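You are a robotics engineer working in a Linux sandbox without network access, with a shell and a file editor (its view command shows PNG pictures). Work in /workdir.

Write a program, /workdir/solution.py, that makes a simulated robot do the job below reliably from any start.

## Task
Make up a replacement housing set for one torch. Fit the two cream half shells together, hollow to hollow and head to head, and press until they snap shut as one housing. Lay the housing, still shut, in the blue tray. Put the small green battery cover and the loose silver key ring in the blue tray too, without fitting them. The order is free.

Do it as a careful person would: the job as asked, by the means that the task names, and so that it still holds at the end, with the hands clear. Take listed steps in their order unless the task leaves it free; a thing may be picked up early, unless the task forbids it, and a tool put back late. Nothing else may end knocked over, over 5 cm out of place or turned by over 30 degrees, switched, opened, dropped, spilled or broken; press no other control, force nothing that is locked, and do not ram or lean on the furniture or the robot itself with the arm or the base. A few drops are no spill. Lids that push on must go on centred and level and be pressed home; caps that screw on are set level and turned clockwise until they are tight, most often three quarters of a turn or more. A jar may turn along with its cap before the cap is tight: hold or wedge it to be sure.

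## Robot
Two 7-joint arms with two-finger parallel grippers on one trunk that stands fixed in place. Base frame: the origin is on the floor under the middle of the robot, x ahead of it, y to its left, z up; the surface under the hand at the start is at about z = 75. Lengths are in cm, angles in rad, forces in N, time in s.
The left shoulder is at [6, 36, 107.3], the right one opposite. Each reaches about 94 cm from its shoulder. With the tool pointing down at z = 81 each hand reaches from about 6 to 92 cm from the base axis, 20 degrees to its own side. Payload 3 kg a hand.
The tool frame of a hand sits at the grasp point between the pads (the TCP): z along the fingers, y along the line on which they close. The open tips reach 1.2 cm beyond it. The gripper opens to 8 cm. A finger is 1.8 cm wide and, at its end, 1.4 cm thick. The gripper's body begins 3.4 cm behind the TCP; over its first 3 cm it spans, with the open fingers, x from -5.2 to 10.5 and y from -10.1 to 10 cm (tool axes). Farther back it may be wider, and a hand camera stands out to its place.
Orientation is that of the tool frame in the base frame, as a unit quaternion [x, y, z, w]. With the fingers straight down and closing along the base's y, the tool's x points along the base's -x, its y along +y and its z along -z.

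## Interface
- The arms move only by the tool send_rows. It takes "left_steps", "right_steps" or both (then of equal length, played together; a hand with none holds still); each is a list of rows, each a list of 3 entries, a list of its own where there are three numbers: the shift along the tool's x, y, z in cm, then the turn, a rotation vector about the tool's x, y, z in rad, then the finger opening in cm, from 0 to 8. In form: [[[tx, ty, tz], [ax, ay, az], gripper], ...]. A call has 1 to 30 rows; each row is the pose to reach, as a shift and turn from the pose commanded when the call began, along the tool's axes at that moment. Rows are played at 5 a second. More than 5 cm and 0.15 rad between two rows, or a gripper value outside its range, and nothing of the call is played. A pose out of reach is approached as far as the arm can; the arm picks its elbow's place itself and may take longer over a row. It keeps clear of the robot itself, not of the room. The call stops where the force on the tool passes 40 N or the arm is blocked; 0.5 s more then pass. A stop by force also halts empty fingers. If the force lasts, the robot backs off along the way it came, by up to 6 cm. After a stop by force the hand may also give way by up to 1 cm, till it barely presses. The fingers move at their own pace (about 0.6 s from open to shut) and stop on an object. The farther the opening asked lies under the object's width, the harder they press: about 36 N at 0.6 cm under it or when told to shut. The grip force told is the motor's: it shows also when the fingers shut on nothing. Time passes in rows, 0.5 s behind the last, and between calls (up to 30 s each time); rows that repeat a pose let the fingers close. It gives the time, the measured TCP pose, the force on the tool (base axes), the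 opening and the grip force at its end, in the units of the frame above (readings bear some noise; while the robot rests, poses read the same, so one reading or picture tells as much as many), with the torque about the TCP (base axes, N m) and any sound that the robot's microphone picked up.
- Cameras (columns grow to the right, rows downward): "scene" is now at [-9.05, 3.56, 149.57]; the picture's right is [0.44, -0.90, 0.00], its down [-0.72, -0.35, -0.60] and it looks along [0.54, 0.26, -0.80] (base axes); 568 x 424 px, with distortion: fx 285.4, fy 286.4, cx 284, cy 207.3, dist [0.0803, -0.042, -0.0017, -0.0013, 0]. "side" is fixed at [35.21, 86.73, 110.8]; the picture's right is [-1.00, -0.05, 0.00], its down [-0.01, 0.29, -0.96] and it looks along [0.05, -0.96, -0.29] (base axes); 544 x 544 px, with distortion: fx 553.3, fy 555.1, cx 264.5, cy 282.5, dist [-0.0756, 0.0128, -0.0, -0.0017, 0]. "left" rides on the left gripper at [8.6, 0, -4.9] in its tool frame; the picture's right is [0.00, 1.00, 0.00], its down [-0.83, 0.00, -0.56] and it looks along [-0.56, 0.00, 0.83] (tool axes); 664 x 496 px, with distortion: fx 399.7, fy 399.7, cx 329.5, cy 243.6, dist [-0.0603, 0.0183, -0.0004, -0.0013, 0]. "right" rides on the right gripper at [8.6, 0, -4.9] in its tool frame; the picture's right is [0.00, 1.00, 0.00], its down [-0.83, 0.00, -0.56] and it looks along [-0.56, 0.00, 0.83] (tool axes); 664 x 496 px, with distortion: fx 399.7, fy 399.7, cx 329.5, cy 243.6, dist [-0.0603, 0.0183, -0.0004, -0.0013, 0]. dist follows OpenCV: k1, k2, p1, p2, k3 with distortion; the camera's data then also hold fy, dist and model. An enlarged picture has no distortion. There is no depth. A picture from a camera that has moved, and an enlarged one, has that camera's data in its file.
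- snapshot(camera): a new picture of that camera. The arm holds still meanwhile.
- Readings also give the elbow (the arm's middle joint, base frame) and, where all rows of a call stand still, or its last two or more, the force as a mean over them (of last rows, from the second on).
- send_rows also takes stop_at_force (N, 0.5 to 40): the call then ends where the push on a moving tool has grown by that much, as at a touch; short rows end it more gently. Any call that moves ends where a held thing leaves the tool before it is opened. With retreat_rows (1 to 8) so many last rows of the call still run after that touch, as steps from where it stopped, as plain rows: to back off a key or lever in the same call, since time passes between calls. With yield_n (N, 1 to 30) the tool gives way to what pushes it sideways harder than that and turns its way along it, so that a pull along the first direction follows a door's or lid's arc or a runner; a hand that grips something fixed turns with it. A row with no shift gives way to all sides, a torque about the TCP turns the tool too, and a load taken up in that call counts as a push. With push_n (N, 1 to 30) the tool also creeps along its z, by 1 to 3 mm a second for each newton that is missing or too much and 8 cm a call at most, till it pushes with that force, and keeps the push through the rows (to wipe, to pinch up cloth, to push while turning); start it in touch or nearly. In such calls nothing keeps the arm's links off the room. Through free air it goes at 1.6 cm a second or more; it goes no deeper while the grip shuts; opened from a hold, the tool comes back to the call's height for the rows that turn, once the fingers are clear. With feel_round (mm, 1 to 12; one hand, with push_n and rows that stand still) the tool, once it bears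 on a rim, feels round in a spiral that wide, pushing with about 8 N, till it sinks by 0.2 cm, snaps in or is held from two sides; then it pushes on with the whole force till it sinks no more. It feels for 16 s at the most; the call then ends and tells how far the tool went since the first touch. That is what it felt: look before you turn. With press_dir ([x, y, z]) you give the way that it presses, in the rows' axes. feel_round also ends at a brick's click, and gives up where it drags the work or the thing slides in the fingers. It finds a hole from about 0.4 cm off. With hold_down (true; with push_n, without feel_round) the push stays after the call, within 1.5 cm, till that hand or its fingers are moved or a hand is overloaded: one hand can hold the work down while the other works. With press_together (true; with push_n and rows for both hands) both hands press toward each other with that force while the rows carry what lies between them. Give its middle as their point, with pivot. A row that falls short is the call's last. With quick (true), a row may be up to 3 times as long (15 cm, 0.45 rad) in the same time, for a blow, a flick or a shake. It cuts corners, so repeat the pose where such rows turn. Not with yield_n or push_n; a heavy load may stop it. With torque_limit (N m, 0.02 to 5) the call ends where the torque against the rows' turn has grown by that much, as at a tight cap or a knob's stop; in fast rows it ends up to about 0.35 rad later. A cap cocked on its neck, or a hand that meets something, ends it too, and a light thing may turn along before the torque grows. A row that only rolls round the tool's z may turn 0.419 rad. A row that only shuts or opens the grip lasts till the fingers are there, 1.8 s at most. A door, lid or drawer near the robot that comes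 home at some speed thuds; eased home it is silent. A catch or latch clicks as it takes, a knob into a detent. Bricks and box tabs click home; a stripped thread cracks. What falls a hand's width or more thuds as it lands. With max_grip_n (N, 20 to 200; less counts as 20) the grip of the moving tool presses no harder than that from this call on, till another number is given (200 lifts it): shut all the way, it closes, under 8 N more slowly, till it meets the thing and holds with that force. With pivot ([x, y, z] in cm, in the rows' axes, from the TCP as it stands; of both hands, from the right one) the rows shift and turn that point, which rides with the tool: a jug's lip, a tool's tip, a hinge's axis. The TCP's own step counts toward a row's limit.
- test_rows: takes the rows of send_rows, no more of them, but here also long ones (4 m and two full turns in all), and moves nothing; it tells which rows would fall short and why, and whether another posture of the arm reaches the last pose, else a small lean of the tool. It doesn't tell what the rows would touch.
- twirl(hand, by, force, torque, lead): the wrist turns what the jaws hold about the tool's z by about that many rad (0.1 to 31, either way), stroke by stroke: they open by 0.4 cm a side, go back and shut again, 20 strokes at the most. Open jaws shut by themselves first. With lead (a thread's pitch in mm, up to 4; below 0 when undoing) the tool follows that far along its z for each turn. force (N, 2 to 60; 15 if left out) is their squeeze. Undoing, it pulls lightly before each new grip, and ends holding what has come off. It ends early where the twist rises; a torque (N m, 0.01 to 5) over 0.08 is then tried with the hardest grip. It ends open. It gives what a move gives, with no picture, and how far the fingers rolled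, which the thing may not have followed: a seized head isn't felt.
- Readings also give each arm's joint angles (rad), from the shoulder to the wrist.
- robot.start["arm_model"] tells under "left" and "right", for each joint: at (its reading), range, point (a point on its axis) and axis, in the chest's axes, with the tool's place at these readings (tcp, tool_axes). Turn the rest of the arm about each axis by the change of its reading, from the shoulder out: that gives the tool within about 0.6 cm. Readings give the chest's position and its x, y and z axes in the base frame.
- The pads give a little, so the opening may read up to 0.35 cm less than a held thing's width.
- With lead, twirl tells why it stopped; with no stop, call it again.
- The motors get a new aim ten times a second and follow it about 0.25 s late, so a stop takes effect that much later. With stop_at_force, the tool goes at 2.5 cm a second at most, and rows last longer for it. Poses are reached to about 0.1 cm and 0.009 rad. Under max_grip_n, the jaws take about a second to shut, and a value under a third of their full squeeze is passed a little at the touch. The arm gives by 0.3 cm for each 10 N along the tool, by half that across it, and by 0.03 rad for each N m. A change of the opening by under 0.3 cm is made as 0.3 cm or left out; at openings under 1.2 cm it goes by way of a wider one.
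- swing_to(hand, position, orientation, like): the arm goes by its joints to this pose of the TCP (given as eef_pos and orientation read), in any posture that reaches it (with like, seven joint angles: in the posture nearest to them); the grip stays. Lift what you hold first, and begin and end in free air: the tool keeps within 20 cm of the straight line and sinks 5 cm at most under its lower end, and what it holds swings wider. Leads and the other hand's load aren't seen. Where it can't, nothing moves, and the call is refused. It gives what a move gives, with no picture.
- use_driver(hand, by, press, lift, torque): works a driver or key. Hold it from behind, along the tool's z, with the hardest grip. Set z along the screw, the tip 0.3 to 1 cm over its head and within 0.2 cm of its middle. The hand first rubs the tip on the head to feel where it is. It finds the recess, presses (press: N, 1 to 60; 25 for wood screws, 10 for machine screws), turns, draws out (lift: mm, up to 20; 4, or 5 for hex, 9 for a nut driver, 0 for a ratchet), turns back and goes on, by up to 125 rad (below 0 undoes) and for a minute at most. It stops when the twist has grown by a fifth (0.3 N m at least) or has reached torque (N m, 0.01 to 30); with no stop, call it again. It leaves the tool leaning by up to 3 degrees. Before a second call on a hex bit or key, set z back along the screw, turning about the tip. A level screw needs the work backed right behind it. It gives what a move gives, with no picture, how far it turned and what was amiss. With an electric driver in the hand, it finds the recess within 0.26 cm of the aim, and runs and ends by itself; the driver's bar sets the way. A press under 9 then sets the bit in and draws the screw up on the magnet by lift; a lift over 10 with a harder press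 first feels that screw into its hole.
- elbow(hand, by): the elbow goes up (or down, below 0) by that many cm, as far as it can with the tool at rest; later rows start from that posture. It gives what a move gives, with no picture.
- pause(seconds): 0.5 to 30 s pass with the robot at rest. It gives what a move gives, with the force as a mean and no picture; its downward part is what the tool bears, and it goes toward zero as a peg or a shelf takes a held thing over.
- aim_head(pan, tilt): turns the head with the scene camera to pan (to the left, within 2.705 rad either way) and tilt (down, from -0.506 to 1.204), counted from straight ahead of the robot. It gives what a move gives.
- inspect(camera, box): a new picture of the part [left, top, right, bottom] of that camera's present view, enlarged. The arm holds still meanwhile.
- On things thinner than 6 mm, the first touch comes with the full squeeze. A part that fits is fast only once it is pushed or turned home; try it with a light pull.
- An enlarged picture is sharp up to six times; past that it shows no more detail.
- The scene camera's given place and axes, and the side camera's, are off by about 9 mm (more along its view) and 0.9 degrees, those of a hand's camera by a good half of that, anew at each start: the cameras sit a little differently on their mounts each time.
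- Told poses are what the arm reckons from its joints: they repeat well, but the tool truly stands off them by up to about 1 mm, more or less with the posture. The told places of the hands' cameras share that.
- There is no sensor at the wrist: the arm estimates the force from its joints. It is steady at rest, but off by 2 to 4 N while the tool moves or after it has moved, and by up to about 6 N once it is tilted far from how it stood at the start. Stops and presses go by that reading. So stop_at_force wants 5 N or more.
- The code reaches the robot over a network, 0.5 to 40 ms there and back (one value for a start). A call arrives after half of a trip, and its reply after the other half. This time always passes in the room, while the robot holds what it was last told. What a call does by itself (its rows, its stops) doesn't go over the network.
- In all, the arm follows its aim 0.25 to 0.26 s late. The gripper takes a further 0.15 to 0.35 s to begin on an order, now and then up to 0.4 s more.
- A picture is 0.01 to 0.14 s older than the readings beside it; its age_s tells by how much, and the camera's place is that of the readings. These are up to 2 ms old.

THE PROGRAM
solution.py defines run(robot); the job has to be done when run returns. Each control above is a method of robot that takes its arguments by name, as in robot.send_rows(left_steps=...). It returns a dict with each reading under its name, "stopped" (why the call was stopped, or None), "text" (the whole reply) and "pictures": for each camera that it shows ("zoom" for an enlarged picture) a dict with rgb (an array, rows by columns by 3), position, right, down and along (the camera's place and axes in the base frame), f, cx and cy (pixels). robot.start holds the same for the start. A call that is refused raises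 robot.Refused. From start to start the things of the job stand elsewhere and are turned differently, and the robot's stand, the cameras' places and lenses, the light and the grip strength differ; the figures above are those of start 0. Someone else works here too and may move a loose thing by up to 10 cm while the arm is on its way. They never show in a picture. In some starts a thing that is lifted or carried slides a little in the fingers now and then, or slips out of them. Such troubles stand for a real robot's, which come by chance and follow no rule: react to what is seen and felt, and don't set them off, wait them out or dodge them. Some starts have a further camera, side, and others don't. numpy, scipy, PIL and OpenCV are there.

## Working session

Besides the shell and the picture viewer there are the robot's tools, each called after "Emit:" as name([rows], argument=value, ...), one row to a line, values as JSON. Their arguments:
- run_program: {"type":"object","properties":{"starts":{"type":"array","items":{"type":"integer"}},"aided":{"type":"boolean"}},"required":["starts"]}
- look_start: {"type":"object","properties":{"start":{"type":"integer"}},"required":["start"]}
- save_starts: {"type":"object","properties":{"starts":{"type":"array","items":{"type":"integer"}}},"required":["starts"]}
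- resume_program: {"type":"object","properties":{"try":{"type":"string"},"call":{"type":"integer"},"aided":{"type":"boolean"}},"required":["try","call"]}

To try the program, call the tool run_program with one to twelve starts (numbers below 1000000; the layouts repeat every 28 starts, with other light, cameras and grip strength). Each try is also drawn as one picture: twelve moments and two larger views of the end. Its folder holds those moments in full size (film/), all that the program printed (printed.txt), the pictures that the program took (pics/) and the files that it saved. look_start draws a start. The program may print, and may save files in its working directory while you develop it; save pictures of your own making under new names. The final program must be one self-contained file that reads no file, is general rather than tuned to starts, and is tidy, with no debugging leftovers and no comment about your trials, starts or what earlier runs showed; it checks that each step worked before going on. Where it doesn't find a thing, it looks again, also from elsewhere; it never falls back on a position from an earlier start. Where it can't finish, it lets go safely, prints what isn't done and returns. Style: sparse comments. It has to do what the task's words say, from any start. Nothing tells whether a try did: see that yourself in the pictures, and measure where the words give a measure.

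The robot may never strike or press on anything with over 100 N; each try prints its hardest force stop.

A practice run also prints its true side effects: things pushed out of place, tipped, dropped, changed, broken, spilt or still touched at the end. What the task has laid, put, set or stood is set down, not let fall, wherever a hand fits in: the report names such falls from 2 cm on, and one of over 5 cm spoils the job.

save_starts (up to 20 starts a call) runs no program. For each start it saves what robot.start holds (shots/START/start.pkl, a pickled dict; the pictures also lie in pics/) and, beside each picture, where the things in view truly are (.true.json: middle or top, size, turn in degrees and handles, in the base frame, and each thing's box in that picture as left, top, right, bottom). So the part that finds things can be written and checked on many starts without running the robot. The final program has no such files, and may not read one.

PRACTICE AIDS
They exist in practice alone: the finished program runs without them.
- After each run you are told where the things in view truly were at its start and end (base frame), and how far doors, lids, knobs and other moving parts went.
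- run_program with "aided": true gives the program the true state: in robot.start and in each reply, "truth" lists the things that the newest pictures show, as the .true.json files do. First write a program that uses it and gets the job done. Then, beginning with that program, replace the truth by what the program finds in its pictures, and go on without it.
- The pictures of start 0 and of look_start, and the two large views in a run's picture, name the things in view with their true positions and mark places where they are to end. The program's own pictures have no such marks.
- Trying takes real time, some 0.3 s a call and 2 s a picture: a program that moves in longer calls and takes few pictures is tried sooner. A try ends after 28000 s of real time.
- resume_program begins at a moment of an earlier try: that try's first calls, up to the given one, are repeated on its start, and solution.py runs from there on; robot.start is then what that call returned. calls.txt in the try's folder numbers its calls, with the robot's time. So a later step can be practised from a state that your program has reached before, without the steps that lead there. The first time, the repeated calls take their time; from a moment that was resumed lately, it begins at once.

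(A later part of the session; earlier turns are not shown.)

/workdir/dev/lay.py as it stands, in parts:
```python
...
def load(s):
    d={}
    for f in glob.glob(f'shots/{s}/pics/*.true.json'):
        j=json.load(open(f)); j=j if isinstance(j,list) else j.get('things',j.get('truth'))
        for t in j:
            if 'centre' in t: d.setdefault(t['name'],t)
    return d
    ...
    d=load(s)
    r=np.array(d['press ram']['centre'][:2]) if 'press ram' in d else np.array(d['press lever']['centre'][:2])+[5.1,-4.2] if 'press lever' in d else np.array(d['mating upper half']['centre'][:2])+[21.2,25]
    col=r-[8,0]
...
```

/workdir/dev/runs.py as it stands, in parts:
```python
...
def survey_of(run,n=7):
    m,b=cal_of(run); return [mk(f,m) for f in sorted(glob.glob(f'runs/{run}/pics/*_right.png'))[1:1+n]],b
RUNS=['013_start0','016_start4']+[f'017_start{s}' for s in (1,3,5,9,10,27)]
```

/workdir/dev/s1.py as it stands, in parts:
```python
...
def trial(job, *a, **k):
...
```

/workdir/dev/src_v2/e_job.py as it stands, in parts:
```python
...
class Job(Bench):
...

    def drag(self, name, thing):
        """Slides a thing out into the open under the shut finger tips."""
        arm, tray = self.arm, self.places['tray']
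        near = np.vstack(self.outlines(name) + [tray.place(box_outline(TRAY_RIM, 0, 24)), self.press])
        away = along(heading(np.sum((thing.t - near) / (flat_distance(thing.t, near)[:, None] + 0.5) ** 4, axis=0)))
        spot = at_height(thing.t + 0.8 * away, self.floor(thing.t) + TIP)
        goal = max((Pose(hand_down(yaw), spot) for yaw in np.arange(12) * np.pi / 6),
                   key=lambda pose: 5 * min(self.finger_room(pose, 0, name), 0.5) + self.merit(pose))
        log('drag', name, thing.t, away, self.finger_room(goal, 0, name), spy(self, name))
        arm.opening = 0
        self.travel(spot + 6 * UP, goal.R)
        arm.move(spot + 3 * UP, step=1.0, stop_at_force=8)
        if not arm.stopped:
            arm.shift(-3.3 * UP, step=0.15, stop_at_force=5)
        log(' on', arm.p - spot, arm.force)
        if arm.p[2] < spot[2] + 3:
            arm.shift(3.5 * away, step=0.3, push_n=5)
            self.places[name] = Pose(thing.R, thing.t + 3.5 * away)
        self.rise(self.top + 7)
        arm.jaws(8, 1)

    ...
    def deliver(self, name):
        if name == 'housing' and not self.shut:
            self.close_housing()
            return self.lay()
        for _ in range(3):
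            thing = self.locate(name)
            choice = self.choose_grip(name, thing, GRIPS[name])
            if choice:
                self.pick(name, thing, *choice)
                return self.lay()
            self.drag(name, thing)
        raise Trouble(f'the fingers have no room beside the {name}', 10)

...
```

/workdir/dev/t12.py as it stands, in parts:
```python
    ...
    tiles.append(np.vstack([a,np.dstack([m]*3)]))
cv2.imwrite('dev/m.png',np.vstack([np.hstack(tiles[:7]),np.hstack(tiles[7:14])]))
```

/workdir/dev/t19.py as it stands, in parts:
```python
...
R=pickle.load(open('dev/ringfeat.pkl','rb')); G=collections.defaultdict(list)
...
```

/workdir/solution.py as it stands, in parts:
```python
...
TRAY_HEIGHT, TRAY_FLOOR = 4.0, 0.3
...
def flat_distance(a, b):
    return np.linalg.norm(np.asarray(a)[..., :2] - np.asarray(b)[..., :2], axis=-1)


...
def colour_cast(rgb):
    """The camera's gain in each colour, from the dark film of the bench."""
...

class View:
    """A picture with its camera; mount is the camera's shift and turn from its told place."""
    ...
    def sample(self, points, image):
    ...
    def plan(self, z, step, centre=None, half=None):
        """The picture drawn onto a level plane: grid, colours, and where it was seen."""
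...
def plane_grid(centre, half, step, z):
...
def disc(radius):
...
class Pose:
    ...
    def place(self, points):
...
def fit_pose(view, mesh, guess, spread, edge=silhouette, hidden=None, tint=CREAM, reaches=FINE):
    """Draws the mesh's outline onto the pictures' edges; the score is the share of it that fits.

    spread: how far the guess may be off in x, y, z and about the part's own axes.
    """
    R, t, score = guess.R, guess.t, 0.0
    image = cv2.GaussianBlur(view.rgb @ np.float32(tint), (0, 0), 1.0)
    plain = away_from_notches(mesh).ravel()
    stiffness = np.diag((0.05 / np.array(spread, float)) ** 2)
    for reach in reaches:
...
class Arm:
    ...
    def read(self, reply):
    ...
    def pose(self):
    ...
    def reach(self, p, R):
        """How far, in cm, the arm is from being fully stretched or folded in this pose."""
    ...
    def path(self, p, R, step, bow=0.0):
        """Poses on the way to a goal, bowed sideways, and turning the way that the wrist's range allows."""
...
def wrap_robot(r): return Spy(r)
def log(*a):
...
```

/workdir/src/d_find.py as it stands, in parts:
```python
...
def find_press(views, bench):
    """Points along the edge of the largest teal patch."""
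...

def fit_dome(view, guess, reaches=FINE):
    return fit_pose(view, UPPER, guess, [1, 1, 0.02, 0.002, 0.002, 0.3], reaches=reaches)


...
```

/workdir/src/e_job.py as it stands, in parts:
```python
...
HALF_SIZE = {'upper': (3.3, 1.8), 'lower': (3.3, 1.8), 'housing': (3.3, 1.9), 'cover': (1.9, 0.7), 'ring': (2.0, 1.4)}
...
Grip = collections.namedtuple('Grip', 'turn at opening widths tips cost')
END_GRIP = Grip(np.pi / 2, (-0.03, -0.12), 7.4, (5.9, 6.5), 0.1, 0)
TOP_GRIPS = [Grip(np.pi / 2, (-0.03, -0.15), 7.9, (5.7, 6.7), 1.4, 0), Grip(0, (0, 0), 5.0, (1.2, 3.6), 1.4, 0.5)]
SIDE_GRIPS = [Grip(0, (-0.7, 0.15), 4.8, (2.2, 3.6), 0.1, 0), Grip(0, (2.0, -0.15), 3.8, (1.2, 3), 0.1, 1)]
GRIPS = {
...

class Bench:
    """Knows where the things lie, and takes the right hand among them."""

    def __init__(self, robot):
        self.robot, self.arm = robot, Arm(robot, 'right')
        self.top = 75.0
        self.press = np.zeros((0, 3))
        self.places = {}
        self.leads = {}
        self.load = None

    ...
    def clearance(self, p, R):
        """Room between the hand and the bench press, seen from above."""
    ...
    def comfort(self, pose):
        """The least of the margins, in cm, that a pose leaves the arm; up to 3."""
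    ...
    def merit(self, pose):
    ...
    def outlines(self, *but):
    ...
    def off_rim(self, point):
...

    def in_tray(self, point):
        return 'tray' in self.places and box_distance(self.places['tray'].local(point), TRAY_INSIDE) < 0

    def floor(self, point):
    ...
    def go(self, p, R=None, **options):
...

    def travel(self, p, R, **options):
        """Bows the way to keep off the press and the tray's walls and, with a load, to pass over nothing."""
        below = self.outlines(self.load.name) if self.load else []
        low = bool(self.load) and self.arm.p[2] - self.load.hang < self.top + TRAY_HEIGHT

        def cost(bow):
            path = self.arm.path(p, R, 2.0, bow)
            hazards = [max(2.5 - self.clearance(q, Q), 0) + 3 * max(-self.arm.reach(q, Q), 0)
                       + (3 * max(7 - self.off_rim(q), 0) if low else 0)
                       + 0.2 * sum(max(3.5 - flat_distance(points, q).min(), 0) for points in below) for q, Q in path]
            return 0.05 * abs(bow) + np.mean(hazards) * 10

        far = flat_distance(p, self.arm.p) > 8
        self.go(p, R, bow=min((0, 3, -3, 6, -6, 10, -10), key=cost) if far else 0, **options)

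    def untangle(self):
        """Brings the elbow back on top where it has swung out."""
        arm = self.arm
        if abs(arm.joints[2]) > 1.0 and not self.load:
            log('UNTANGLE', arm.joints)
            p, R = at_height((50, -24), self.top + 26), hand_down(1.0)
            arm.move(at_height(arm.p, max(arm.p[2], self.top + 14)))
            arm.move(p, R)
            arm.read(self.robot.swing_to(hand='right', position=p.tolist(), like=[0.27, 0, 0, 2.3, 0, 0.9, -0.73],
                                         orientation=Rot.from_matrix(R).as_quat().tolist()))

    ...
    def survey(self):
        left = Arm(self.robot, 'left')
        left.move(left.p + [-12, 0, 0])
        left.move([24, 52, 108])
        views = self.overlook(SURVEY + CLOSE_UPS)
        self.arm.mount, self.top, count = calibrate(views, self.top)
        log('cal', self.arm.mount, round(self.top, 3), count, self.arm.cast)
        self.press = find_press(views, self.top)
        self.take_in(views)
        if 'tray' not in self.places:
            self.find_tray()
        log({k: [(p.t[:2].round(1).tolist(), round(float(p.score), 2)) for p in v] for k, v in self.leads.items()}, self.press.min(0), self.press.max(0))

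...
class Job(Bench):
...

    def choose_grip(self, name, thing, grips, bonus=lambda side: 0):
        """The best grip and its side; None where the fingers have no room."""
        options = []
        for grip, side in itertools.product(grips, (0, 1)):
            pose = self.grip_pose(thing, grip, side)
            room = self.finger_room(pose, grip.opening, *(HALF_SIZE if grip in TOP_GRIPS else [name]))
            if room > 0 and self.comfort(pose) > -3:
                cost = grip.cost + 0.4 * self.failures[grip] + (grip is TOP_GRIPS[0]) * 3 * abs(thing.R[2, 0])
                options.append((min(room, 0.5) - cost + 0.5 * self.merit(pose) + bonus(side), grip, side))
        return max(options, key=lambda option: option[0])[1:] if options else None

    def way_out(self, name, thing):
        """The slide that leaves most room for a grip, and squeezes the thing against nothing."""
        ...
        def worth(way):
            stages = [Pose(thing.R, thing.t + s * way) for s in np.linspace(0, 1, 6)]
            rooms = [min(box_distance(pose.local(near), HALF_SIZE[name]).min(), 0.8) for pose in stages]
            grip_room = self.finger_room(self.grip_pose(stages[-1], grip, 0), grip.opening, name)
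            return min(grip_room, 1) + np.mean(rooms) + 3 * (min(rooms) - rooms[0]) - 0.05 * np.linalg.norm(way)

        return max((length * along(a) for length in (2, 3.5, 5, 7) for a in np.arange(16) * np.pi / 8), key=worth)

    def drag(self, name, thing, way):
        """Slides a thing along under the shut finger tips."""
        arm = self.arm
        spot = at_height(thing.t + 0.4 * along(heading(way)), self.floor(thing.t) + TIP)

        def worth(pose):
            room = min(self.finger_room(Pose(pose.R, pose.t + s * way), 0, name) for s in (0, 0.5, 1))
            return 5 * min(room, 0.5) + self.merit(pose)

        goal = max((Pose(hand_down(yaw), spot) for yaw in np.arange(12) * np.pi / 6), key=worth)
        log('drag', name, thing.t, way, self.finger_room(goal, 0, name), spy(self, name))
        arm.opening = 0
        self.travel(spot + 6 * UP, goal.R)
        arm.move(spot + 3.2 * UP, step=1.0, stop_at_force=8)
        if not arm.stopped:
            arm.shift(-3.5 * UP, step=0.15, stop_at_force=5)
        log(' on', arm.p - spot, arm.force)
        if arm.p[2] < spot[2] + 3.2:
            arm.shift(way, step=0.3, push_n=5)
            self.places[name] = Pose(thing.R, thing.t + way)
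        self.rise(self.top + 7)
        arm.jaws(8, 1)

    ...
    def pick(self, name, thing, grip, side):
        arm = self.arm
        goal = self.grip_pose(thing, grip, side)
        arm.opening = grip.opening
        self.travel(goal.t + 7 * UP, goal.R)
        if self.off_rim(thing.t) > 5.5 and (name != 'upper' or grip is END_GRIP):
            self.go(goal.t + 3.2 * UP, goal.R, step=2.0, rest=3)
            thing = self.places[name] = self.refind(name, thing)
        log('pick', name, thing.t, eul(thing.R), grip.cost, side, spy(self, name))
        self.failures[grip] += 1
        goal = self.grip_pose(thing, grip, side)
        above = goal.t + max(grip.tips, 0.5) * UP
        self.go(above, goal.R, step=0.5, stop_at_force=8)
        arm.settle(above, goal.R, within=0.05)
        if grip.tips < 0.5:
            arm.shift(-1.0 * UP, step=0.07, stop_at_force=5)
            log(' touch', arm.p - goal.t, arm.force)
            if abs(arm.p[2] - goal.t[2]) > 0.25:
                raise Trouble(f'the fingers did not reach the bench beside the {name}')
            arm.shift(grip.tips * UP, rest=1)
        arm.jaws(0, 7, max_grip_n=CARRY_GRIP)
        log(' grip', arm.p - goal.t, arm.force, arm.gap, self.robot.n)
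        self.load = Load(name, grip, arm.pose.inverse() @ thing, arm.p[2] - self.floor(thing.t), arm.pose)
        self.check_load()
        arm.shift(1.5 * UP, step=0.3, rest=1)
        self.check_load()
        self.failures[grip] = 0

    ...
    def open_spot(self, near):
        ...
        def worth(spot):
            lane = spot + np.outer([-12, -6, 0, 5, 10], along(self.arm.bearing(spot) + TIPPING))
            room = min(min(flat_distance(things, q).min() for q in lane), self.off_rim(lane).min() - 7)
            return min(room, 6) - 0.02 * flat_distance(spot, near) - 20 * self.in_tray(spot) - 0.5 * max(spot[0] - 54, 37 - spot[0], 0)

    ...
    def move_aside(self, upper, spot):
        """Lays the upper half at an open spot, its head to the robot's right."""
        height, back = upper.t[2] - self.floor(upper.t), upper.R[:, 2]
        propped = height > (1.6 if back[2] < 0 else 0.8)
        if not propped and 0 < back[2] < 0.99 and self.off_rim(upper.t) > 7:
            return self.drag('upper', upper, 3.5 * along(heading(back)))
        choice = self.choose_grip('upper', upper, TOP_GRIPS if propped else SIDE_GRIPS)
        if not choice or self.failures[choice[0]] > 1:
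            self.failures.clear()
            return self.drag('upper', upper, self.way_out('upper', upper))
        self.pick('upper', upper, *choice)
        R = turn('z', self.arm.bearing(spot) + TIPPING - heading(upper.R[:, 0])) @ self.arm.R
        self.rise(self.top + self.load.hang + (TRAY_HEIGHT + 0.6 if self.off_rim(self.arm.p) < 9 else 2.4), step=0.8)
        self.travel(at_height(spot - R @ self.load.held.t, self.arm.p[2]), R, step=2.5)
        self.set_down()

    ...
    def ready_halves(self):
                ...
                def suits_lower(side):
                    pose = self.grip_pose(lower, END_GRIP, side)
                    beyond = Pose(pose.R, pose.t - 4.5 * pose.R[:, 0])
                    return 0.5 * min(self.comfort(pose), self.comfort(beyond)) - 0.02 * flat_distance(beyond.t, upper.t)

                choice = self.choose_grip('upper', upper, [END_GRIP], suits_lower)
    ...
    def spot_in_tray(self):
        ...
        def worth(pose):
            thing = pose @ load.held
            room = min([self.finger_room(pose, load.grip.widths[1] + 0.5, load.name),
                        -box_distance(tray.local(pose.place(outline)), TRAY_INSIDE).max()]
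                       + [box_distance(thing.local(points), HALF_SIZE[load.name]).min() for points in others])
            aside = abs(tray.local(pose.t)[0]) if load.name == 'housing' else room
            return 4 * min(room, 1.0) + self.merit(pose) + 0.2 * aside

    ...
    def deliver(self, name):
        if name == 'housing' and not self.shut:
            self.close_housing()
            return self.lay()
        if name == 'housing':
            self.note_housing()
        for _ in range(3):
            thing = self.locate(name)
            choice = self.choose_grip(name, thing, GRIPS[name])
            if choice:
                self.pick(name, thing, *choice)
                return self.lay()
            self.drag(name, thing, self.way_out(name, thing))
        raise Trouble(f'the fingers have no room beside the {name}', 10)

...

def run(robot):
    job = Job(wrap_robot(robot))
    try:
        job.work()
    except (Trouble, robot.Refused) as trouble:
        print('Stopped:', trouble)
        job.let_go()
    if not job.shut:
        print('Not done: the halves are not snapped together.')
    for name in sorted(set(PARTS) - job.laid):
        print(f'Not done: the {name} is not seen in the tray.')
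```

```bash
cd /workdir; for k in 7 13; do grep -v '^     \|^ touch\|^ grip.* 6\.2' runs/032_start$k/log.txt | cut -c1-150 | tail -n +3; echo; done
```

```text
===== ('lower', (0, 0)) {'h': 2.0} 18
fit lower [ 47.967 -10.919  76.195] [12.7 -2.4 -3.4] 0.99 ([47.9, -11.0, 75.7], 13.0, 4)
fit upper [57.926 -7.886 74.979] [90.1  0.   0. ] 1.0 ([57.8, -8.0, 75.7], 90.0, 0)
fit upper [57.909 -7.898 74.979] [90.1  0.  -0. ] 1.0 ([57.8, -8.0, 75.7], 90.0, 0)
fit lower [ 47.974 -10.926  76.193] [12.7 -2.4 -3.5] 0.99 ([47.9, -11.0, 75.7], 13.0, 4)
pick upper [57.909 -7.896 74.969] [90.1  0.  -0. ] 0 0 ([57.8, -8.0, 75.7], 90.0, 0)
fit upper [ 47.901 -10.419  76.252] [ 13.   -0.2 -22.2] 0.83 ([47.8, -10.2, 76.9], 13.0, 22)
pick upper [ 47.901 -10.419  76.252] [ 13.   -0.2 -22.2] 0 0 ([47.8, -10.2, 76.9], 13.0, 22)
 down -0.69 [-0.1 -0.7  3.3] 6.24
fit upper [ 40.612 -17.489  74.981] [-41.7  -0.   -0. ] 0.98 ([40.6, -17.5, 75.7], -42.0, 0)
fit lower [ 48.023 -10.487  76.189] [ 12.4  -1.6 -22.3] 0.98 ([48.0, -10.7, 75.7], 13.0, 22)
READY 65 ([40.6, -17.5, 75.7], -42.0, 0) ([48.0, -10.7, 75.7], 13.0, 22)
===== ('flip',) {} 65
fit upper [ 40.605 -17.503  74.981] [-41.7  -0.   -0. ] 1.0 ([40.6, -17.5, 75.7], -42.0, 0)
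fit lower [ 48.02  -10.517  76.192] [ 12.4  -1.6 -22.3] 0.99 ([48.0, -10.7, 75.7], 13.0, 22)
pick upper [ 40.638 -17.468  74.988] [-41.6   0.   -0. ] 0 0 ([40.6, -17.5, 75.7], -42.0, 0)
fit upper [ 50.293 -23.297  76.184] [  45.2   -2.2 -176.8] 0.99 ([50.3, -23.5, 75.5], 45.0, 177)
pick upper [ 50.293 -23.297  76.184] [  45.2   -2.2 -176.8] 0 0 ([50.3, -23.5, 75.5], 45.0, 177)
 grip [0.043 0.009 0.091] [ 0.1 -0.9  1.5] 3.06 93
 down 0.03 [-0.3 -0.7  2.8] 3.06
fit upper [ 45.904 -26.786  76.184] [ -61.8   -2.4 -176.9] 1.0 ([45.8, -26.9, 75.5], -61.0, 177)
 tipping 3.08 [ 45.18 -25.49  76.51] ([45.9, -26.9, 75.5], -64.0, 176)
 tipped [ 45.26 -25.49  79.81] [ 1.1 -0.2 -0.4] 3.08 ([44.8, -24.6, 78.2], -95.0, 92)
 tipping 3.07 [ 44.74 -24.32  79.78] ([44.9, -24.7, 78.2], 94.0, 90)
 tipped [ 44.69 -24.37  76.55] [-1.  -0.4  3.5] 3.06 ([44.0, -23.1, 75.9], 118.0, 5)
fit upper [ 44.143 -22.853  74.984] [118.3  -0.    0. ] 1.0 ([44.0, -23.0, 75.7], 118.0, 0)
fit lower [ 48.009 -10.48   76.192] [ 12.4  -1.6 -22.3] 0.99 ([48.0, -10.7, 75.7], 13.0, 22)
READY 130 ([44.0, -23.0, 75.7], 118.0, 0) ([48.0, -10.7, 75.7], 13.0, 22)
===== ('lower', (0.1, -0.0), 0.0) {'h': 2.0} 130
fit upper [ 44.133 -22.863  74.98 ] [118.3  -0.    0. ] 1.0 ([44.0, -23.0, 75.7], 118.0, 0)
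fit lower [ 48.036 -10.494  76.194] [ 12.4  -1.6 -22.3] 0.99 ([48.0, -10.7, 75.7], 13.0, 22)
pick upper [ 44.128 -22.875  74.963] [118.1  -0.   -0. ] 0 0 ([44.0, -23.0, 75.7], 118.0, 0)
fit upper [48.028 -9.216 75.476] [14.7  6.4 -7.5] 0.77 ([48.0, -9.1, 76.1], 15.0, 10)
drag upper [48.028 -9.216 75.476] [1.506 3.159 0.   ] -0.7810745506962672 ([48.0, -9.1, 76.1], 15.0, 10)
 on [0.06  0.035 1.761] [-0.6  0.   0.2]
fit upper [49.326 -7.026 75.464] [13.9  6.4 -8.2] 0.75 ([49.3, -6.9, 76.1], 14.0, 10)
drag upper [49.326 -7.026 75.464] [1.405 3.206 0.   ] 0.6855748880683868 ([49.3, -6.9, 76.1], 14.0, 10)
 on [0.014 0.119 1.741] [ 0.7 -2.1  0.5]
fit lower [50.484 -7.847 76.195] [  4.4  -0.8 -22.2] 0.6 ([50.4, -8.1, 75.7], 4.0, 23)
fit lower [50.479 -7.892 76.19 ] [  4.2  -0.8 -22.2] 0.58 ([50.4, -8.1, 75.7], 4.0, 23)
fit None [52.097 -5.669 75.689] [-80.   0.   0.] 0.55 ([50.4, -6.3, 76.1], 7.0, 16)
fit lower [50.429 -7.867 76.179] [  4.4  -0.8 -22.2] 0.62 ([50.4, -8.1, 75.7], 4.0, 23)
fit None [50.626 -7.85  75.689] [  0.   0. 180.] 0.55 ([50.4, -6.3, 76.1], 7.0, 16)
fit upper [50.516 -6.479 75.457] [  7.1   3.8 -16.6] 0.75 ([50.4, -6.3, 76.1], 7.0, 16)
drag upper [50.516 -6.479 75.457] [0.325 3.485 0.   ] -0.7077745172843344 ([50.4, -6.3, 76.1], 7.0, 16)
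 on [-0.063 -0.05   1.761] [-1.1 -0.5  2. ]
fit upper [50.825 -3.708 75.506] [ -3.5   2.3 -18.9] 0.83 ([50.8, -3.5, 76.1], -4.0, 18)
drag upper [50.825 -3.708 75.506] [0.619 3.445 0.   ] 1.8306563762156096 ([50.8, -3.5, 76.1], -4.0, 18)
 on [ 0.024 -0.036  1.741] [ 0.4 -0.6  1.8]
fit None [51.473 -1.527 75.689] [  0.   0. 180.] 0.55 ([51.5, -0.3, 76.0], -21.0, 16)
fit None [51.583 -2.096 75.689] [-10.   0.   0.] 0.55 ([51.5, -0.3, 76.0], -21.0, 16)
fit None [53.383 -0.096 75.689] [ 90.   0. 180.] 0.55 ([51.5, -0.3, 76.0], -21.0, 16)
fit None [51.56  -1.699 75.689] [180.   0. 180.] 0.55 ([51.5, -0.3, 76.0], -21.0, 16)
fit None [53.462 -1.023 75.689] [-80.   0.   0.] 0.55 ([51.5, -0.3, 76.0], -21.0, 16)
fit None [51.524 -1.509 75.689] [  0.   0. 180.] 0.55 ([51.5, -0.3, 76.0], -21.0, 16)
fit upper [51.48  -0.467 75.368] [-21.    1.7 -16.3] 0.84 ([51.5, -0.3, 76.0], -21.0, 16)
drag upper [51.48  -0.467 75.368] [2. 0. 0.] 0.657856948319909 ([51.5, -0.3, 76.0], -21.0, 16)
 on [0.04  0.097 1.601] [0.6 0.2 2. ]
fit None [53.268 -0.766 75.689] [-170.    0.    0.] 0.55 ([53.1, 0.7, 76.0], -18.0, 15)
fit None [53.07  -1.014 75.689] [-10.   0. 180.] 0.55 ([53.1, 0.7, 76.0], -18.0, 15)
fit None [53.112 -0.732 75.689] [-10.   0. 180.] 0.55 ([53.1, 0.7, 76.0], -18.0, 15)
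fit None [53.348 -1.092 75.689] [-10.   0. 180.] 0.55 ([53.1, 0.7, 76.0], -18.0, 15)
fit upper [53.051  0.576 75.435] [-17.8   1.6 -16.5] 0.69 ([53.1, 0.7, 76.0], -18.0, 15)
pick upper [53.051  0.576 75.435] [-17.8   1.6 -16.5] 1 0 ([53.1, 0.7, 76.0], -18.0, 15)
TROUBLE the fingers did not reach the bench beside the upper 310
fit upper [53.474  0.88  76.195] [ -11.6   -1.9 -157.9] 0.9 ([53.4, 0.9, 75.6], -11.0, 158)
pick upper [53.474  0.88  76.195] [ -11.6   -1.9 -157.9] 1 0 ([53.4, 0.9, 75.6], -11.0, 158)
TROUBLE stopped in row 14 (right hand): the force on the tool changed by as much as was asked; the commanded pose now lies on the row's line, as far a

===== ('lower', (0, 0)) {'h': 2.0} 18
fit upper [53.08  -3.012 75.016] [90.2 -0.   0. ] 0.99 ([52.8, -3.0, 75.7], 90.0, 0)
fit lower [ 51.437 -18.441  76.219] [134.7  -2.3  -3.4] 1.0 ([51.2, -18.5, 75.7], 134.0, 4)
pick upper [53.069 -3.015 75.022] [90.1  0.   0. ] 0 1 ([52.8, -3.0, 75.7], 90.0, 0)
fit upper [ 51.109 -18.76   76.326] [134.9  -0.2 -19.7] 0.9 ([50.7, -19.0, 76.9], 135.0, 22)
pick upper [ 51.109 -18.76   76.326] [134.9  -0.2 -19.7] 0 1 ([50.7, -19.0, 76.9], 135.0, 22)
 down -0.68 [-1.6  0.1  2.1] 6.24
fit upper [ 43.822 -20.604  75.016] [-51.5   0.   -0. ] 1.0 ([43.7, -20.5, 75.7], -52.0, 0)
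fit lower [ 51.537 -18.618  76.217] [133.9  -2.3  -3.3] 1.0 ([51.3, -18.7, 75.7], 134.0, 4)
READY 62 ([43.7, -20.5, 75.7], -52.0, 0) ([51.3, -18.7, 75.7], 134.0, 4)
===== ('flip',) {} 62
fit upper [ 43.831 -20.608  75.015] [-51.6   0.   -0. ] 1.0 ([43.7, -20.5, 75.7], -52.0, 0)
fit lower [ 51.533 -18.621  76.22 ] [133.9  -2.3  -3.3] 1.0 ([51.3, -18.7, 75.7], 134.0, 4)
pick upper [ 43.768 -20.648  75.003] [-51.6   0.    0. ] 0 1 ([43.7, -20.5, 75.7], -52.0, 0)
fit upper [ 46.208 -23.565  76.224] [-173.9   -2.3 -176.6] 0.95 ([46.1, -23.5, 75.5], -174.0, 177)
pick upper [ 46.208 -23.565  76.224] [-173.9   -2.3 -176.6] 0 1 ([46.1, -23.5, 75.5], -174.0, 177)
 grip [-0.027  0.003  0.098] [-0.3 -0.3  1.3] 3.04 96
 down -0.03 [-0.2  0.2  2. ] 3.04
fit upper [ 43.138 -24.159  76.218] [ -56.7   -2.7 -177.1] 1.0 ([42.9, -24.2, 75.5], -56.0, 177)
 tipping 3.09 [ 42.3  -22.9   76.61] ([43.1, -24.2, 75.5], -58.0, 177)
 tipped [ 42.32 -22.94  79.71] [-0.9  1.5  0.4] 3.09 ([41.7, -22.1, 78.2], -98.0, 92)
 tipping 3.07 [ 41.68 -21.78  79.7 ] ([41.9, -22.1, 78.2], -85.0, 90)
 tipped [ 41.59 -21.85  76.53] [-0.3  1.6  1.2] 3.04 ([40.8, -20.7, 76.0], 124.0, 6)
UNTANGLE [-1.861, -0.342, 1.991, 2.508, 1.025, 1.25, 0.346]
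fit upper [ 40.988 -20.616  75.017] [124.4  -0.    0. ] 1.0 ([40.7, -20.7, 75.7], 124.0, 0)
fit lower [ 51.538 -18.629  76.219] [133.9  -2.3  -3.3] 1.0 ([51.3, -18.7, 75.7], 134.0, 4)
READY 136 ([40.7, -20.7, 75.7], 124.0, 0) ([51.3, -18.7, 75.7], 134.0, 4)
===== ('lower', (-0.3, -0.0), -0.0) {'h': 2.0} 136
fit upper [ 40.943 -20.617  75.016] [124.4  -0.    0. ] 1.0 ([40.7, -20.7, 75.7], 124.0, 0)
fit lower [ 51.531 -18.619  76.221] [133.9  -2.3  -3.3] 1.0 ([51.3, -18.7, 75.7], 134.0, 4)
pick upper [ 40.973 -20.623  75.019] [124.3   0.    0. ] 0 1 ([40.7, -20.7, 75.7], 124.0, 0)
fit upper [ 51.791 -18.885  76.335] [132.2   3.1   4.7] 0.68 ([51.6, -19.0, 76.8], 134.0, 4)
pick upper [ 51.791 -18.885  76.335] [132.2   3.1   4.7] 0 1 ([51.6, -19.0, 76.8], 134.0, 4)
 grip [-0.002 -0.012  1.408] [-0.4  0.9  0. ] 0.0 164
TROUBLE the upper is not held 164
fit upper [ 49.118 -19.531  76.226] [ 113.    -2.7 -177.1] 1.0 ([49.0, -19.5, 75.5], 113.0, 177)
drag upper [ 49.118 -19.531  76.226] [-6.467 -2.679  0.   ] -0.1981351117204102 ([49.0, -19.5, 75.5], 113.0, 177)
 on [-0.039  0.024  1.178] [-0.6  1.2  1.1]
fit upper [ 43.21  -21.9    76.227] [ 111.5   -2.6 -176.7] 0.98 ([43.1, -21.9, 75.5], 111.0, 177)
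pick upper [ 43.21  -21.9    76.227] [ 111.5   -2.6 -176.7] 0 0 ([43.1, -21.9, 75.5], 111.0, 177)
 grip [-0.015  0.005  0.108] [-0.8 -0.3 -0.1] 3.04 187
 down -0.03 [-0.5  1.8  2.3] 3.04
fit upper [ 43.195 -21.183  76.22 ] [ -51.3   -2.5 -176.8] 1.0 ([43.0, -21.2, 75.5], -51.0, 177)
 tipping 3.09 [ 42.24 -20.04  76.57] ([43.1, -21.1, 75.5], -52.0, 177)
 tipped [ 42.19 -20.03  79.64] [0.1 1.2 2. ] 3.09 ([41.6, -19.3, 78.2], -68.0, 93)
 tipping 3.07 [ 41.42 -18.96  79.66] ([41.7, -19.4, 78.2], -69.0, 90)
 tipped [ 41.44 -19.05  76.61] [-0.1 -0.4  3.5] 3.04 ([40.6, -18.0, 75.9], 129.0, 5)
fit upper [ 40.814 -17.92   75.015] [129.2  -0.    0. ] 1.0 ([40.6, -18.0, 75.7], 129.0, 0)
fit lower [ 50.453 -14.69   76.216] [145.9  -2.2  -3.2] 1.0 ([50.2, -14.8, 75.7], 146.0, 4)
READY 225 ([40.6, -18.0, 75.7], 129.0, 0) ([50.2, -14.8, 75.7], 146.0, 4)
===== ('lower', (-0.2, -0.6), -0.01) {'h': 2.2} 225
fit upper [ 40.802 -17.888  75.015] [129.2  -0.    0. ] 1.0 ([40.6, -18.0, 75.7], 129.0, 0)
fit lower [ 50.43  -14.71   76.217] [145.9  -2.2  -3.3] 1.0 ([50.2, -14.8, 75.7], 146.0, 4)
pick upper [ 40.815 -17.923  75.006] [129.2  -0.    0. ] 0 1 ([40.6, -18.0, 75.7], 129.0, 0)
fit upper [ 50.979 -14.337  75.584] [142.2   2.6  19.2] 0.79 ([50.9, -14.2, 76.2], 142.0, 19)
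drag upper [ 50.979 -14.337  75.584] [1.769 3.02  0.   ] -0.19356355332152597 ([50.9, -14.2, 76.2], 142.0, 19)
 on [ 0.069 -0.028  1.688] [-2.1 -1.  14.2]
fit upper [ 50.196 -13.535  75.582] [111.7   2.7  18.8] 0.78 ([50.1, -13.5, 76.2], 112.0, 19)
drag upper [ 50.196 -13.535  75.582] [3.042 1.731 0.   ] -0.3677459907915799 ([50.1, -13.5, 76.2], 112.0, 19)
 on [0.007 0.097 1.668] [-0.8 -0.8  0.5]
fit upper [ 50.88  -14.099  75.594] [101.1   2.7  19.1] 0.78 ([50.8, -14.0, 76.2], 101.0, 19)
drag upper [ 50.88  -14.099  75.594] [3.315 1.123 0.   ] -0.2503099060016557 ([50.8, -14.0, 76.2], 101.0, 19)
 on [ 0.031 -0.049  1.698] [0.9 0.8 2.1]
fit upper [ 50.065 -13.776  75.579] [101.1   2.4  19.5] 0.78 ([50.0, -13.7, 76.2], 101.0, 19)
drag upper [ 50.065 -13.776  75.579] [3.332 1.071 0.   ] -0.060025514403467484 ([50.0, -13.7, 76.2], 101.0, 19)
 on [ 0.074 -0.076  1.728] [-1.2 -0.4  1.7]
fit upper [ 48.97  -13.299  75.573] [98.5  2.7 18.9] 0.8 ([48.9, -13.3, 76.2], 98.0, 19)
drag upper [ 48.97  -13.299  75.573] [3.357 0.989 0.   ] -0.2514314509665907 ([48.9, -13.3, 76.2], 98.0, 19)
 on [ 0.056 -0.024  1.708] [-0.1  0.3  2.8]
fit upper [ 48.643 -12.547  75.562] [84.7  2.9 19. ] 0.76 ([48.6, -12.5, 76.2], 85.0, 19)
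drag upper [ 48.643 -12.547  75.562] [3.495 0.193 0.   ] -0.5815548145918523 ([48.6, -12.5, 76.2], 85.0, 19)
 on [-0.012  0.025  1.718] [-1.1  0.3  2.4]
TROUBLE the upper half does not come to lie dome up 304
fit upper [ 47.822 -12.073  75.569] [86.7  2.6 19.2] 0.8 ([47.8, -12.0, 76.2], 87.0, 19)
drag upper [ 47.822 -12.073  75.569] [3.491 0.248 0.   ] -0.7481842072852852 ([47.8, -12.0, 76.2], 87.0, 19)
 on [0.029 0.034 1.728] [0.3 0.6 1.2]
fit lower [ 50.044 -11.252  76.227] [92.6 -2.9 -2.8] 0.55 ([49.7, -11.2, 75.7], 92.0, 2)
fit upper [ 51.18  -11.568  75.583] [84.4  2.7 19.1] 0.77 ([51.1, -11.5, 76.2], 84.0, 19)
drag upper [ 51.18  -11.568  75.583] [3.498 0.127 0.   ] -0.6586922844153037 ([51.1, -11.5, 76.2], 84.0, 19)
 on [ 0.04   0.014 -0.022] [-0.9  0.2  3.3]
fit upper [ 49.404 -10.986  75.663] [75.8  1.5 24.2] 0.85 ([49.4, -11.0, 76.3], 76.0, 24)
fit upper [ 49.412 -10.975  75.607] [75.7  1.6 24.3] 0.84 ([49.4, -11.0, 76.3], 76.0, 24)
drag upper [ 49.412 -10.975  75.607] [ 3.437 -0.659  0.   ] 0.0018963558720935803 ([49.4, -11.0, 76.3], 76.0, 24)
 on [0.055 0.05  1.628] [-0.1 -0.3  0.7]
fit upper [ 48.707 -10.446  75.609] [73.2  1.4 26.1] 0.83 ([48.8, -10.5, 76.3], 73.0, 26)
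drag upper [ 48.707 -10.446  75.609] [ 3.395 -0.849  0.   ] -0.07133024442677693 ([48.8, -10.5, 76.3], 73.0, 26)
 on [ 0.115 -0.077  1.648] [-0.6  0.8  1. ]
fit upper [48.26  -9.919 75.584] [65.6  1.5 25.6] 0.85 ([48.3, -10.0, 76.3], 65.0, 26)
drag upper [48.26  -9.919 75.584] [ 3.262 -1.268  0.   ] -0.6519748281501634 ([48.3, -10.0, 76.3], 65.0, 26)
 on [0.047 0.014 1.648] [0.6 1.5 1. ]
fit upper [49.239 -9.715 75.618] [61.4  1.3 25.6] 0.84 ([49.3, -9.8, 76.3], 61.0, 26)
drag upper [49.239 -9.715 75.618] [ 3.149 -1.528  0.   ] 0.3809831746231076 ([49.3, -9.8, 76.3], 61.0, 26)
 on [ 0.111 -0.02   1.658] [-2.  -0.9  2.4]
TROUBLE the upper half does not come to lie dome up 370
```

```bash
cd /workdir; cat > dev/t22.py <<'E'
import numpy as np, sys, pickle, json, glob, cv2
sys.path.insert(0,'.')
from solution import *
ims=[]
for k in (5,7,4,14):
    st=pickle.load(open(f'shots/{k}/start.pkl','rb'))
    v=View(st['pictures']['scene'],np.zeros(6),np.ones(3))
    g=plane_grid((50,0),60,0.3,75.0)
    rgb,seen=v.sample(g,v.rgb)
    im=np.ascontiguousarray(np.uint8(rgb*seen[...,None])[::-1,::-1,::-1])
    for x in (20,25,30,35): 
        i=int((110-x)/0.3); cv2.line(im,(0,i),(25,i),(0,0,255),1); cv2.putText(im,str(x),(26,i+4),0,0.35,(0,0,255))
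    for y in (-40,-50): 
        j=int((60-y)/0.3); cv2.line(im,(j,300),(j,330),(0,0,255),1)
    ims.append(im[60:340])
cv2.imwrite('dev/m.png',np.vstack([np.hstack(ims[:2]),np.hstack(ims[2:])]))
E
python3 dev/t22.py; grep -n "" runs/032_start5/trace.txt | tail -12 | cut -c1-130
```

```text
176:232 395.0 [ 31.1 -26.4  82.2] [-0.68 -0.29  1.39  3.03  1.07  0.32 -0.87] 3.5 [0.1 0.3 0.9] stops so far: 3, the hardest at 40
177:233 396.6 [ 31.1 -26.3  79.4] [-1.62 -0.13  2.3   3.    1.06  0.11 -0.9 ] 0.0 [ 0.4 -1.2  1.4] stops so far: 3, the hardest at
178:234 400.0 [ 31.1 -26.3  77.7] [-1.62 -0.29  2.37  2.91  1.45  0.2  -1.2 ] 0.0 [ 0.  -1.4  1.7] stops so far: 3, the hardest at
179:235 402.9 [ 27.6 -26.3  77.2] [-1.56 -0.29  2.42  2.94  1.69  0.19 -1.33] 0.0 [ 1.4 -0.8  2.2] heard: thud stops so far: 3, th
180:236 404.4 [ 27.6 -26.3  79.8] [-0.78 -0.56  1.75  3.03  1.57  0.55 -1.1 ] 0.0 [ 1.5 -0.2  1.5] right hand out of reach, approa
181:237 405.1 [ 27.7 -26.2  80. ] [-0.77 -0.58  1.74  3.03  1.57  0.57 -1.09] 0.0 [1.1 0.1 1.1] right hand out of reach, approache
182:238 405.8 [ 27.8 -26.3  80. ] [-0.76 -0.6   1.73  3.03  1.57  0.59 -1.09] 0.0 [ 1.2 -0.5  1.3] right hand out of reach, approa
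183:239 406.9 [ 27.8 -26.3  80. ] [-0.76 -0.6   1.73  3.03  1.57  0.59 -1.09] 0.59 [ 1.4 -0.5  1.3] stops so far: 3, the hardest a
184:240 407.6 [ 27.9 -26.1  80.2] [-0.73 -0.67  1.73  3.03  1.59  0.66 -1.08] 0.59 [ 1.8 -0.8  1. ] right hand out of reach, appro
185:241 408.3 [ 28.  -26.2  80.3] [-0.73 -0.67  1.71  3.03  1.57  0.67 -1.07] 0.59 [ 0.8 -0.9  1. ] right hand out of reach, appro
186:242 409.0 [ 28.1 -26.   80.4] [-0.72 -0.69  1.71  3.03  1.57  0.69 -1.07] 0.59 [ 0.9 -0.5  1.7] right hand out of reach, appro
187:243 410.7 [ 28.  -26.1  80.4] [-0.72 -0.69  1.71  3.03  1.57  0.69 -1.07] 8.0 [0.1 0.8 1.1] stops so far: 3, the hardest at 40
```

View /workdir/dev/m.png

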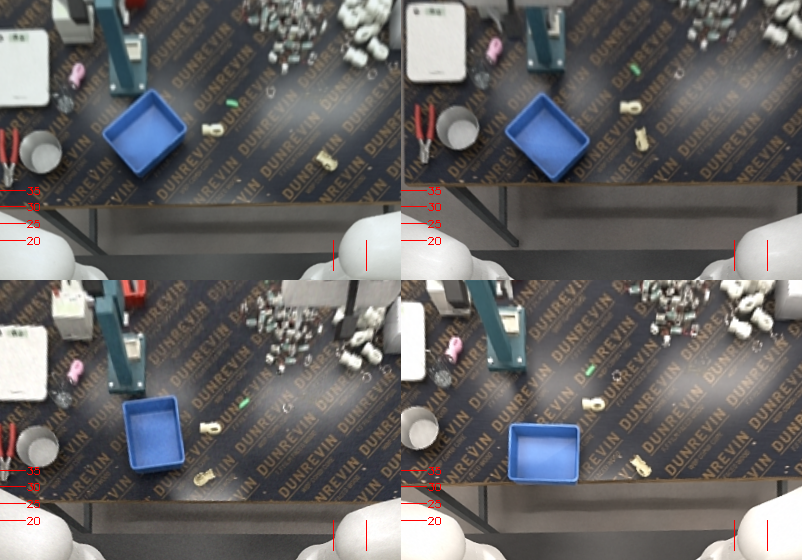

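```bash
cd /workdir; python3 - <<'E'
p='src/d_find.py'; s=open(p).read()
def rep(a,b,n=1):
    global s
    assert s.count(a)==n, (a, s.count(a))
    s=s.replace(a,b)
rep('''def fit_dome(''','''def find_front(views, bench):
    """The x of the bench's near edge, where its lettering begins."""
    ink, count = 0, 0
    for view in views:
        grid, rgb, seen = view.plan(bench, 0.2, (40, -17), 26)
        letters = rgb[..., 0] - rgb[..., 2]
        letters = abs(letters - cv2.blur(letters, (9, 1)))
        seen = cv2.erode(seen.astype(np.uint8), disc(5))
        ink, count = ink + (np.minimum(letters, 10) * seen).sum(1), count + seen.sum(1)
    share = ink / np.maximum(count, 1)
    return grid[np.argmin(np.cumsum(share - 0.5 * np.median(share[len(share) // 2:]))), 0, 0]


def fit_dome(''')
open(p,'w').write(s)

p='src/e_job.py'; s=open(p).read()
rep('''        self.top = 75.0
''','''        self.top, self.front = 75.0, 30.0
''')
rep('''        self.press = find_press(views, self.top)
''','''        self.press, self.front = find_press(views, self.top), find_front(views, self.top)
        log('front', self.front)
''')
rep('''    def in_tray(self, point):''','''    def brink(self, point):
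        """How far a point lies within the strip from which a falling thing might leave the bench."""
        return max(self.front + 8 - point[0], 0)

    def in_tray(self, point):''')
a=s.index('    def travel(self'); b=s.index('    def untangle(')
s=s[:a]+'''    def travel(self, p, R, **options):
        """Bows the way to keep off the press and the tray's walls and, with a load, to pass over bare bench."""
        below = self.outlines(self.load.name) if self.load else []

        def hazard(q, Q):
            risk = max(2.5 - self.clearance(q, Q), 0) + 3 * max(-self.arm.reach(q, Q), 0)
            if self.load:
                risk += 0.3 * self.brink(q) + 0.2 * sum(max(3.5 - flat_distance(points, q).min(), 0) for points in below)
                if q[2] - self.load.hang < self.top + TRAY_HEIGHT:
                    risk += 3 * max(7 - self.off_rim(q), 0)
            return risk

        def cost(bow):
            return 0.05 * abs(bow) + 10 * np.mean([hazard(*pose) for pose in self.arm.path(p, R, 2.0, bow)])

        far = flat_distance(p, self.arm.p) > 8
        self.go(p, R, bow=min((0, 3, -3, 6, -6, 10, -10), key=cost) if far else 0, **options)

'''+s[b:]
rep('''TOP_GRIPS = [Grip(np.pi / 2, (-0.03, -0.15), 7.9, (5.7, 6.7), 1.4, 0), Grip(0, (0, 0), 5.0, (1.2, 3.6), 1.4, 0.5)]
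''','')
rep('''def choose_grip(self, name, thing, grips, bonus=lambda side: 0):''','''def choose_grip(self, name, thing, grips, bonus=lambda side: 0, beneath=()):''')
rep('''*(HALF_SIZE if grip in TOP_GRIPS else [name]))''','''name, *beneath)''')
rep('''                cost = grip.cost + 0.4 * self.failures[grip] + (grip is TOP_GRIPS[0]) * 3 * abs(thing.R[2, 0])
''','''                cost = grip.cost + 0.4 * self.failures[name, grip.turn, grip.cost]
''')
rep("self.failures[grip] += 1","self.failures[name, grip.turn, grip.cost] += 1")
rep("self.failures[grip] = 0","self.failures.clear()")
rep('''            return min(grip_room, 1) + np.mean(rooms) + 3 * (min(rooms) - rooms[0]) - 0.05 * np.linalg.norm(way)
''','''            risk = 3 * (rooms[0] - min(rooms)) + self.brink(stages[-1].t) * (not self.in_tray(thing.t))
            return min(grip_room, 1) + np.mean(rooms) - risk - 0.05 * np.linalg.norm(way)
''')
rep('''    def drag(self, name, thing, way):
        """Slides a thing along under the shut finger tips."""
        arm = self.arm
''','''    def drag(self, name, thing):
        """Slides a thing out into the open under the shut finger tips."""
        arm, way = self.arm, self.way_out(name, thing)
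''')
rep("self.drag(name, thing, self.way_out(name, thing))","self.drag(name, thing)")
a=s.index("        height, back = upper.t[2]"); b=s.index("        self.pick('upper', upper, *choice)")
s=s[:a]+'''        floor = self.floor(upper.t)
        if upper.t[2] - floor > (1.6 if upper.R[2, 2] < 0 else 0.25):
            choice = self.choose_grip('upper', upper, high_grips(upper, floor), beneath=HALF_SIZE)
        else:
            choice = self.choose_grip('upper', upper, SIDE_GRIPS)
        if not choice or sum(self.failures.values()) > 3:
            self.failures.clear()
            return self.drag('upper', upper)
'''+s[b:]
rep('''class Bench:''','''def high_grips(upper, floor):
    """Grips for an upper half that rests on something: by its ends, just above its rim, else by its sides."""
    tail, middle, head = upper.place([(x, -0.15, 0) for x in (-3.2, 0, 3.1)])[:, 2] - floor
    tips = max(min(tail + 0.15, head + 0.8), 0.6) if upper.R[2, 2] > 0 else max(tail - 0.6, 1.35)
    downhill = -0.4 * np.sign(upper.R[2, 1]) * (middle < 0.9)
    return [Grip(np.pi / 2, (-0.03, downhill - 0.15), 7.9, (5.5, 6.7), tips, 0),
            Grip(np.pi / 2, (-0.03, -0.15), 7.9, (5.5, 6.7), tips + 0.35, 0.3),
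            Grip(0, (0, 0), 5.0, (1.2, 3.6), max(middle, 0.6), 0.5)]


class Bench:''')
rep('''0.5 * max(spot[0] - 54, 37 - spot[0], 0)''','''self.brink(spot - [2, 0, 0])''')
rep('''- 20 * self.in_tray(spot) - self.brink''','''- 20 * self.in_tray(spot) - 0.5 * max(spot[0] - 54, 0) - self.brink''')
rep('''                    return 0.5 * min(self.comfort(pose), self.comfort(beyond)) - 0.02 * flat_distance(beyond.t, upper.t)
''','''                    return (0.5 * min(self.comfort(pose), self.comfort(beyond)) - 0.2 * self.brink(beyond.t)
                            - 0.02 * flat_distance(beyond.t, upper.t))
''')
rep("self.merit(pose) + 0.2 * aside","self.merit(pose) + 0.2 * aside - 0.1 * self.brink(pose.t)")
open(p,'w').write(s)
s=open('dev/s1.py').read()
s=s[:s.index('def run(robot)')]+'''def run(robot):
    job = Job(wrap_robot(robot)); job.survey()
    rng = np.random.default_rng(int(robot.start['right_eef_pos'][0] * 100))
    for k in range(8):
        trial(job, 'lower', tuple((rng.normal(size=2) * [0.25, 0.3 + 0.05 * k]).round(1).tolist()), round(rng.normal() * 0.02 * k, 2), h=2.0 + 0.1 * k)
'''
open('dev/s1.py','w').write(s)
E
sh dev/mk.sh dev/s1.py; cat dev/runs.py | head -30; cat > dev/t23.py <<'E'
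import numpy as np, sys, json, glob, cv2
sys.path.insert(0,'.')
from solution import *
def pic(f):
    d=json.load(open(f[:-4]+'.json')); d['rgb']=cv2.imread(f)[...,::-1]; return d
for r in sorted(glob.glob('runs/03[02]_start*')):
    l=open(r+'/log.txt').readline()
    mount=np.array(l[l.index('[')+1:l.index(']')].split(),float); top=float(l[l.index(']')+1:].split()[0])
    fs=sorted(glob.glob(r+'/pics/*_right.png'))
    cast=colour_cast(pic(fs[0])['rgb'])
    views=[View(pic(f),mount,cast) for f in fs[1:9]]
    k=int(r.split('start')[1])
    tj=json.load(open(glob.glob(f'shots/{k}/pics/*scene.true.json')[0]))
    ram=[t['centre'][0] for t in (tj if isinstance(tj,list) else tj['things']) if t['name']=='press ram']
    print(k, round(find_front(views,top),1), ram, end=' | ')
E
python3 dev/t23.py
```

```text
exec(open('dev/t4.py').read().split("if __name__")[0])
import re, os
def cal_of(run):
    for f in ('log.txt','printed.txt'):
        try: t=open(f'runs/{run}/{f}').read()
        except: continue
        m=re.search(r'cal \[(.*?)\] (\S+)',t)
        if m: return np.array(m[1].split(),float),float(m[2])
def survey_of(run,n=7):
    m,b=cal_of(run); return [mk(f,m) for f in sorted(glob.glob(f'runs/{run}/pics/*_right.png'))[1:1+n]],b
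RUNS=['013_start0','016_start4']+[f'017_start{s}' for s in (1,3,5,9,10,27)]
1 36.0 [79.0] | 10 36.0 [79.0] | 12 25.8 [69.0] | 13 31.0 [74.0] | 14 30.8 [74.0] | 3 36.0 [79.0] | 4 26.0 [69.0] | 5 31.0 [74.0] | 7 36.0 [79.0] | 8 30.8 [74.0] | 13 31.0 [74.0] | 5 31.0 [74.0] | 7 36.0 [79.0] | 
```

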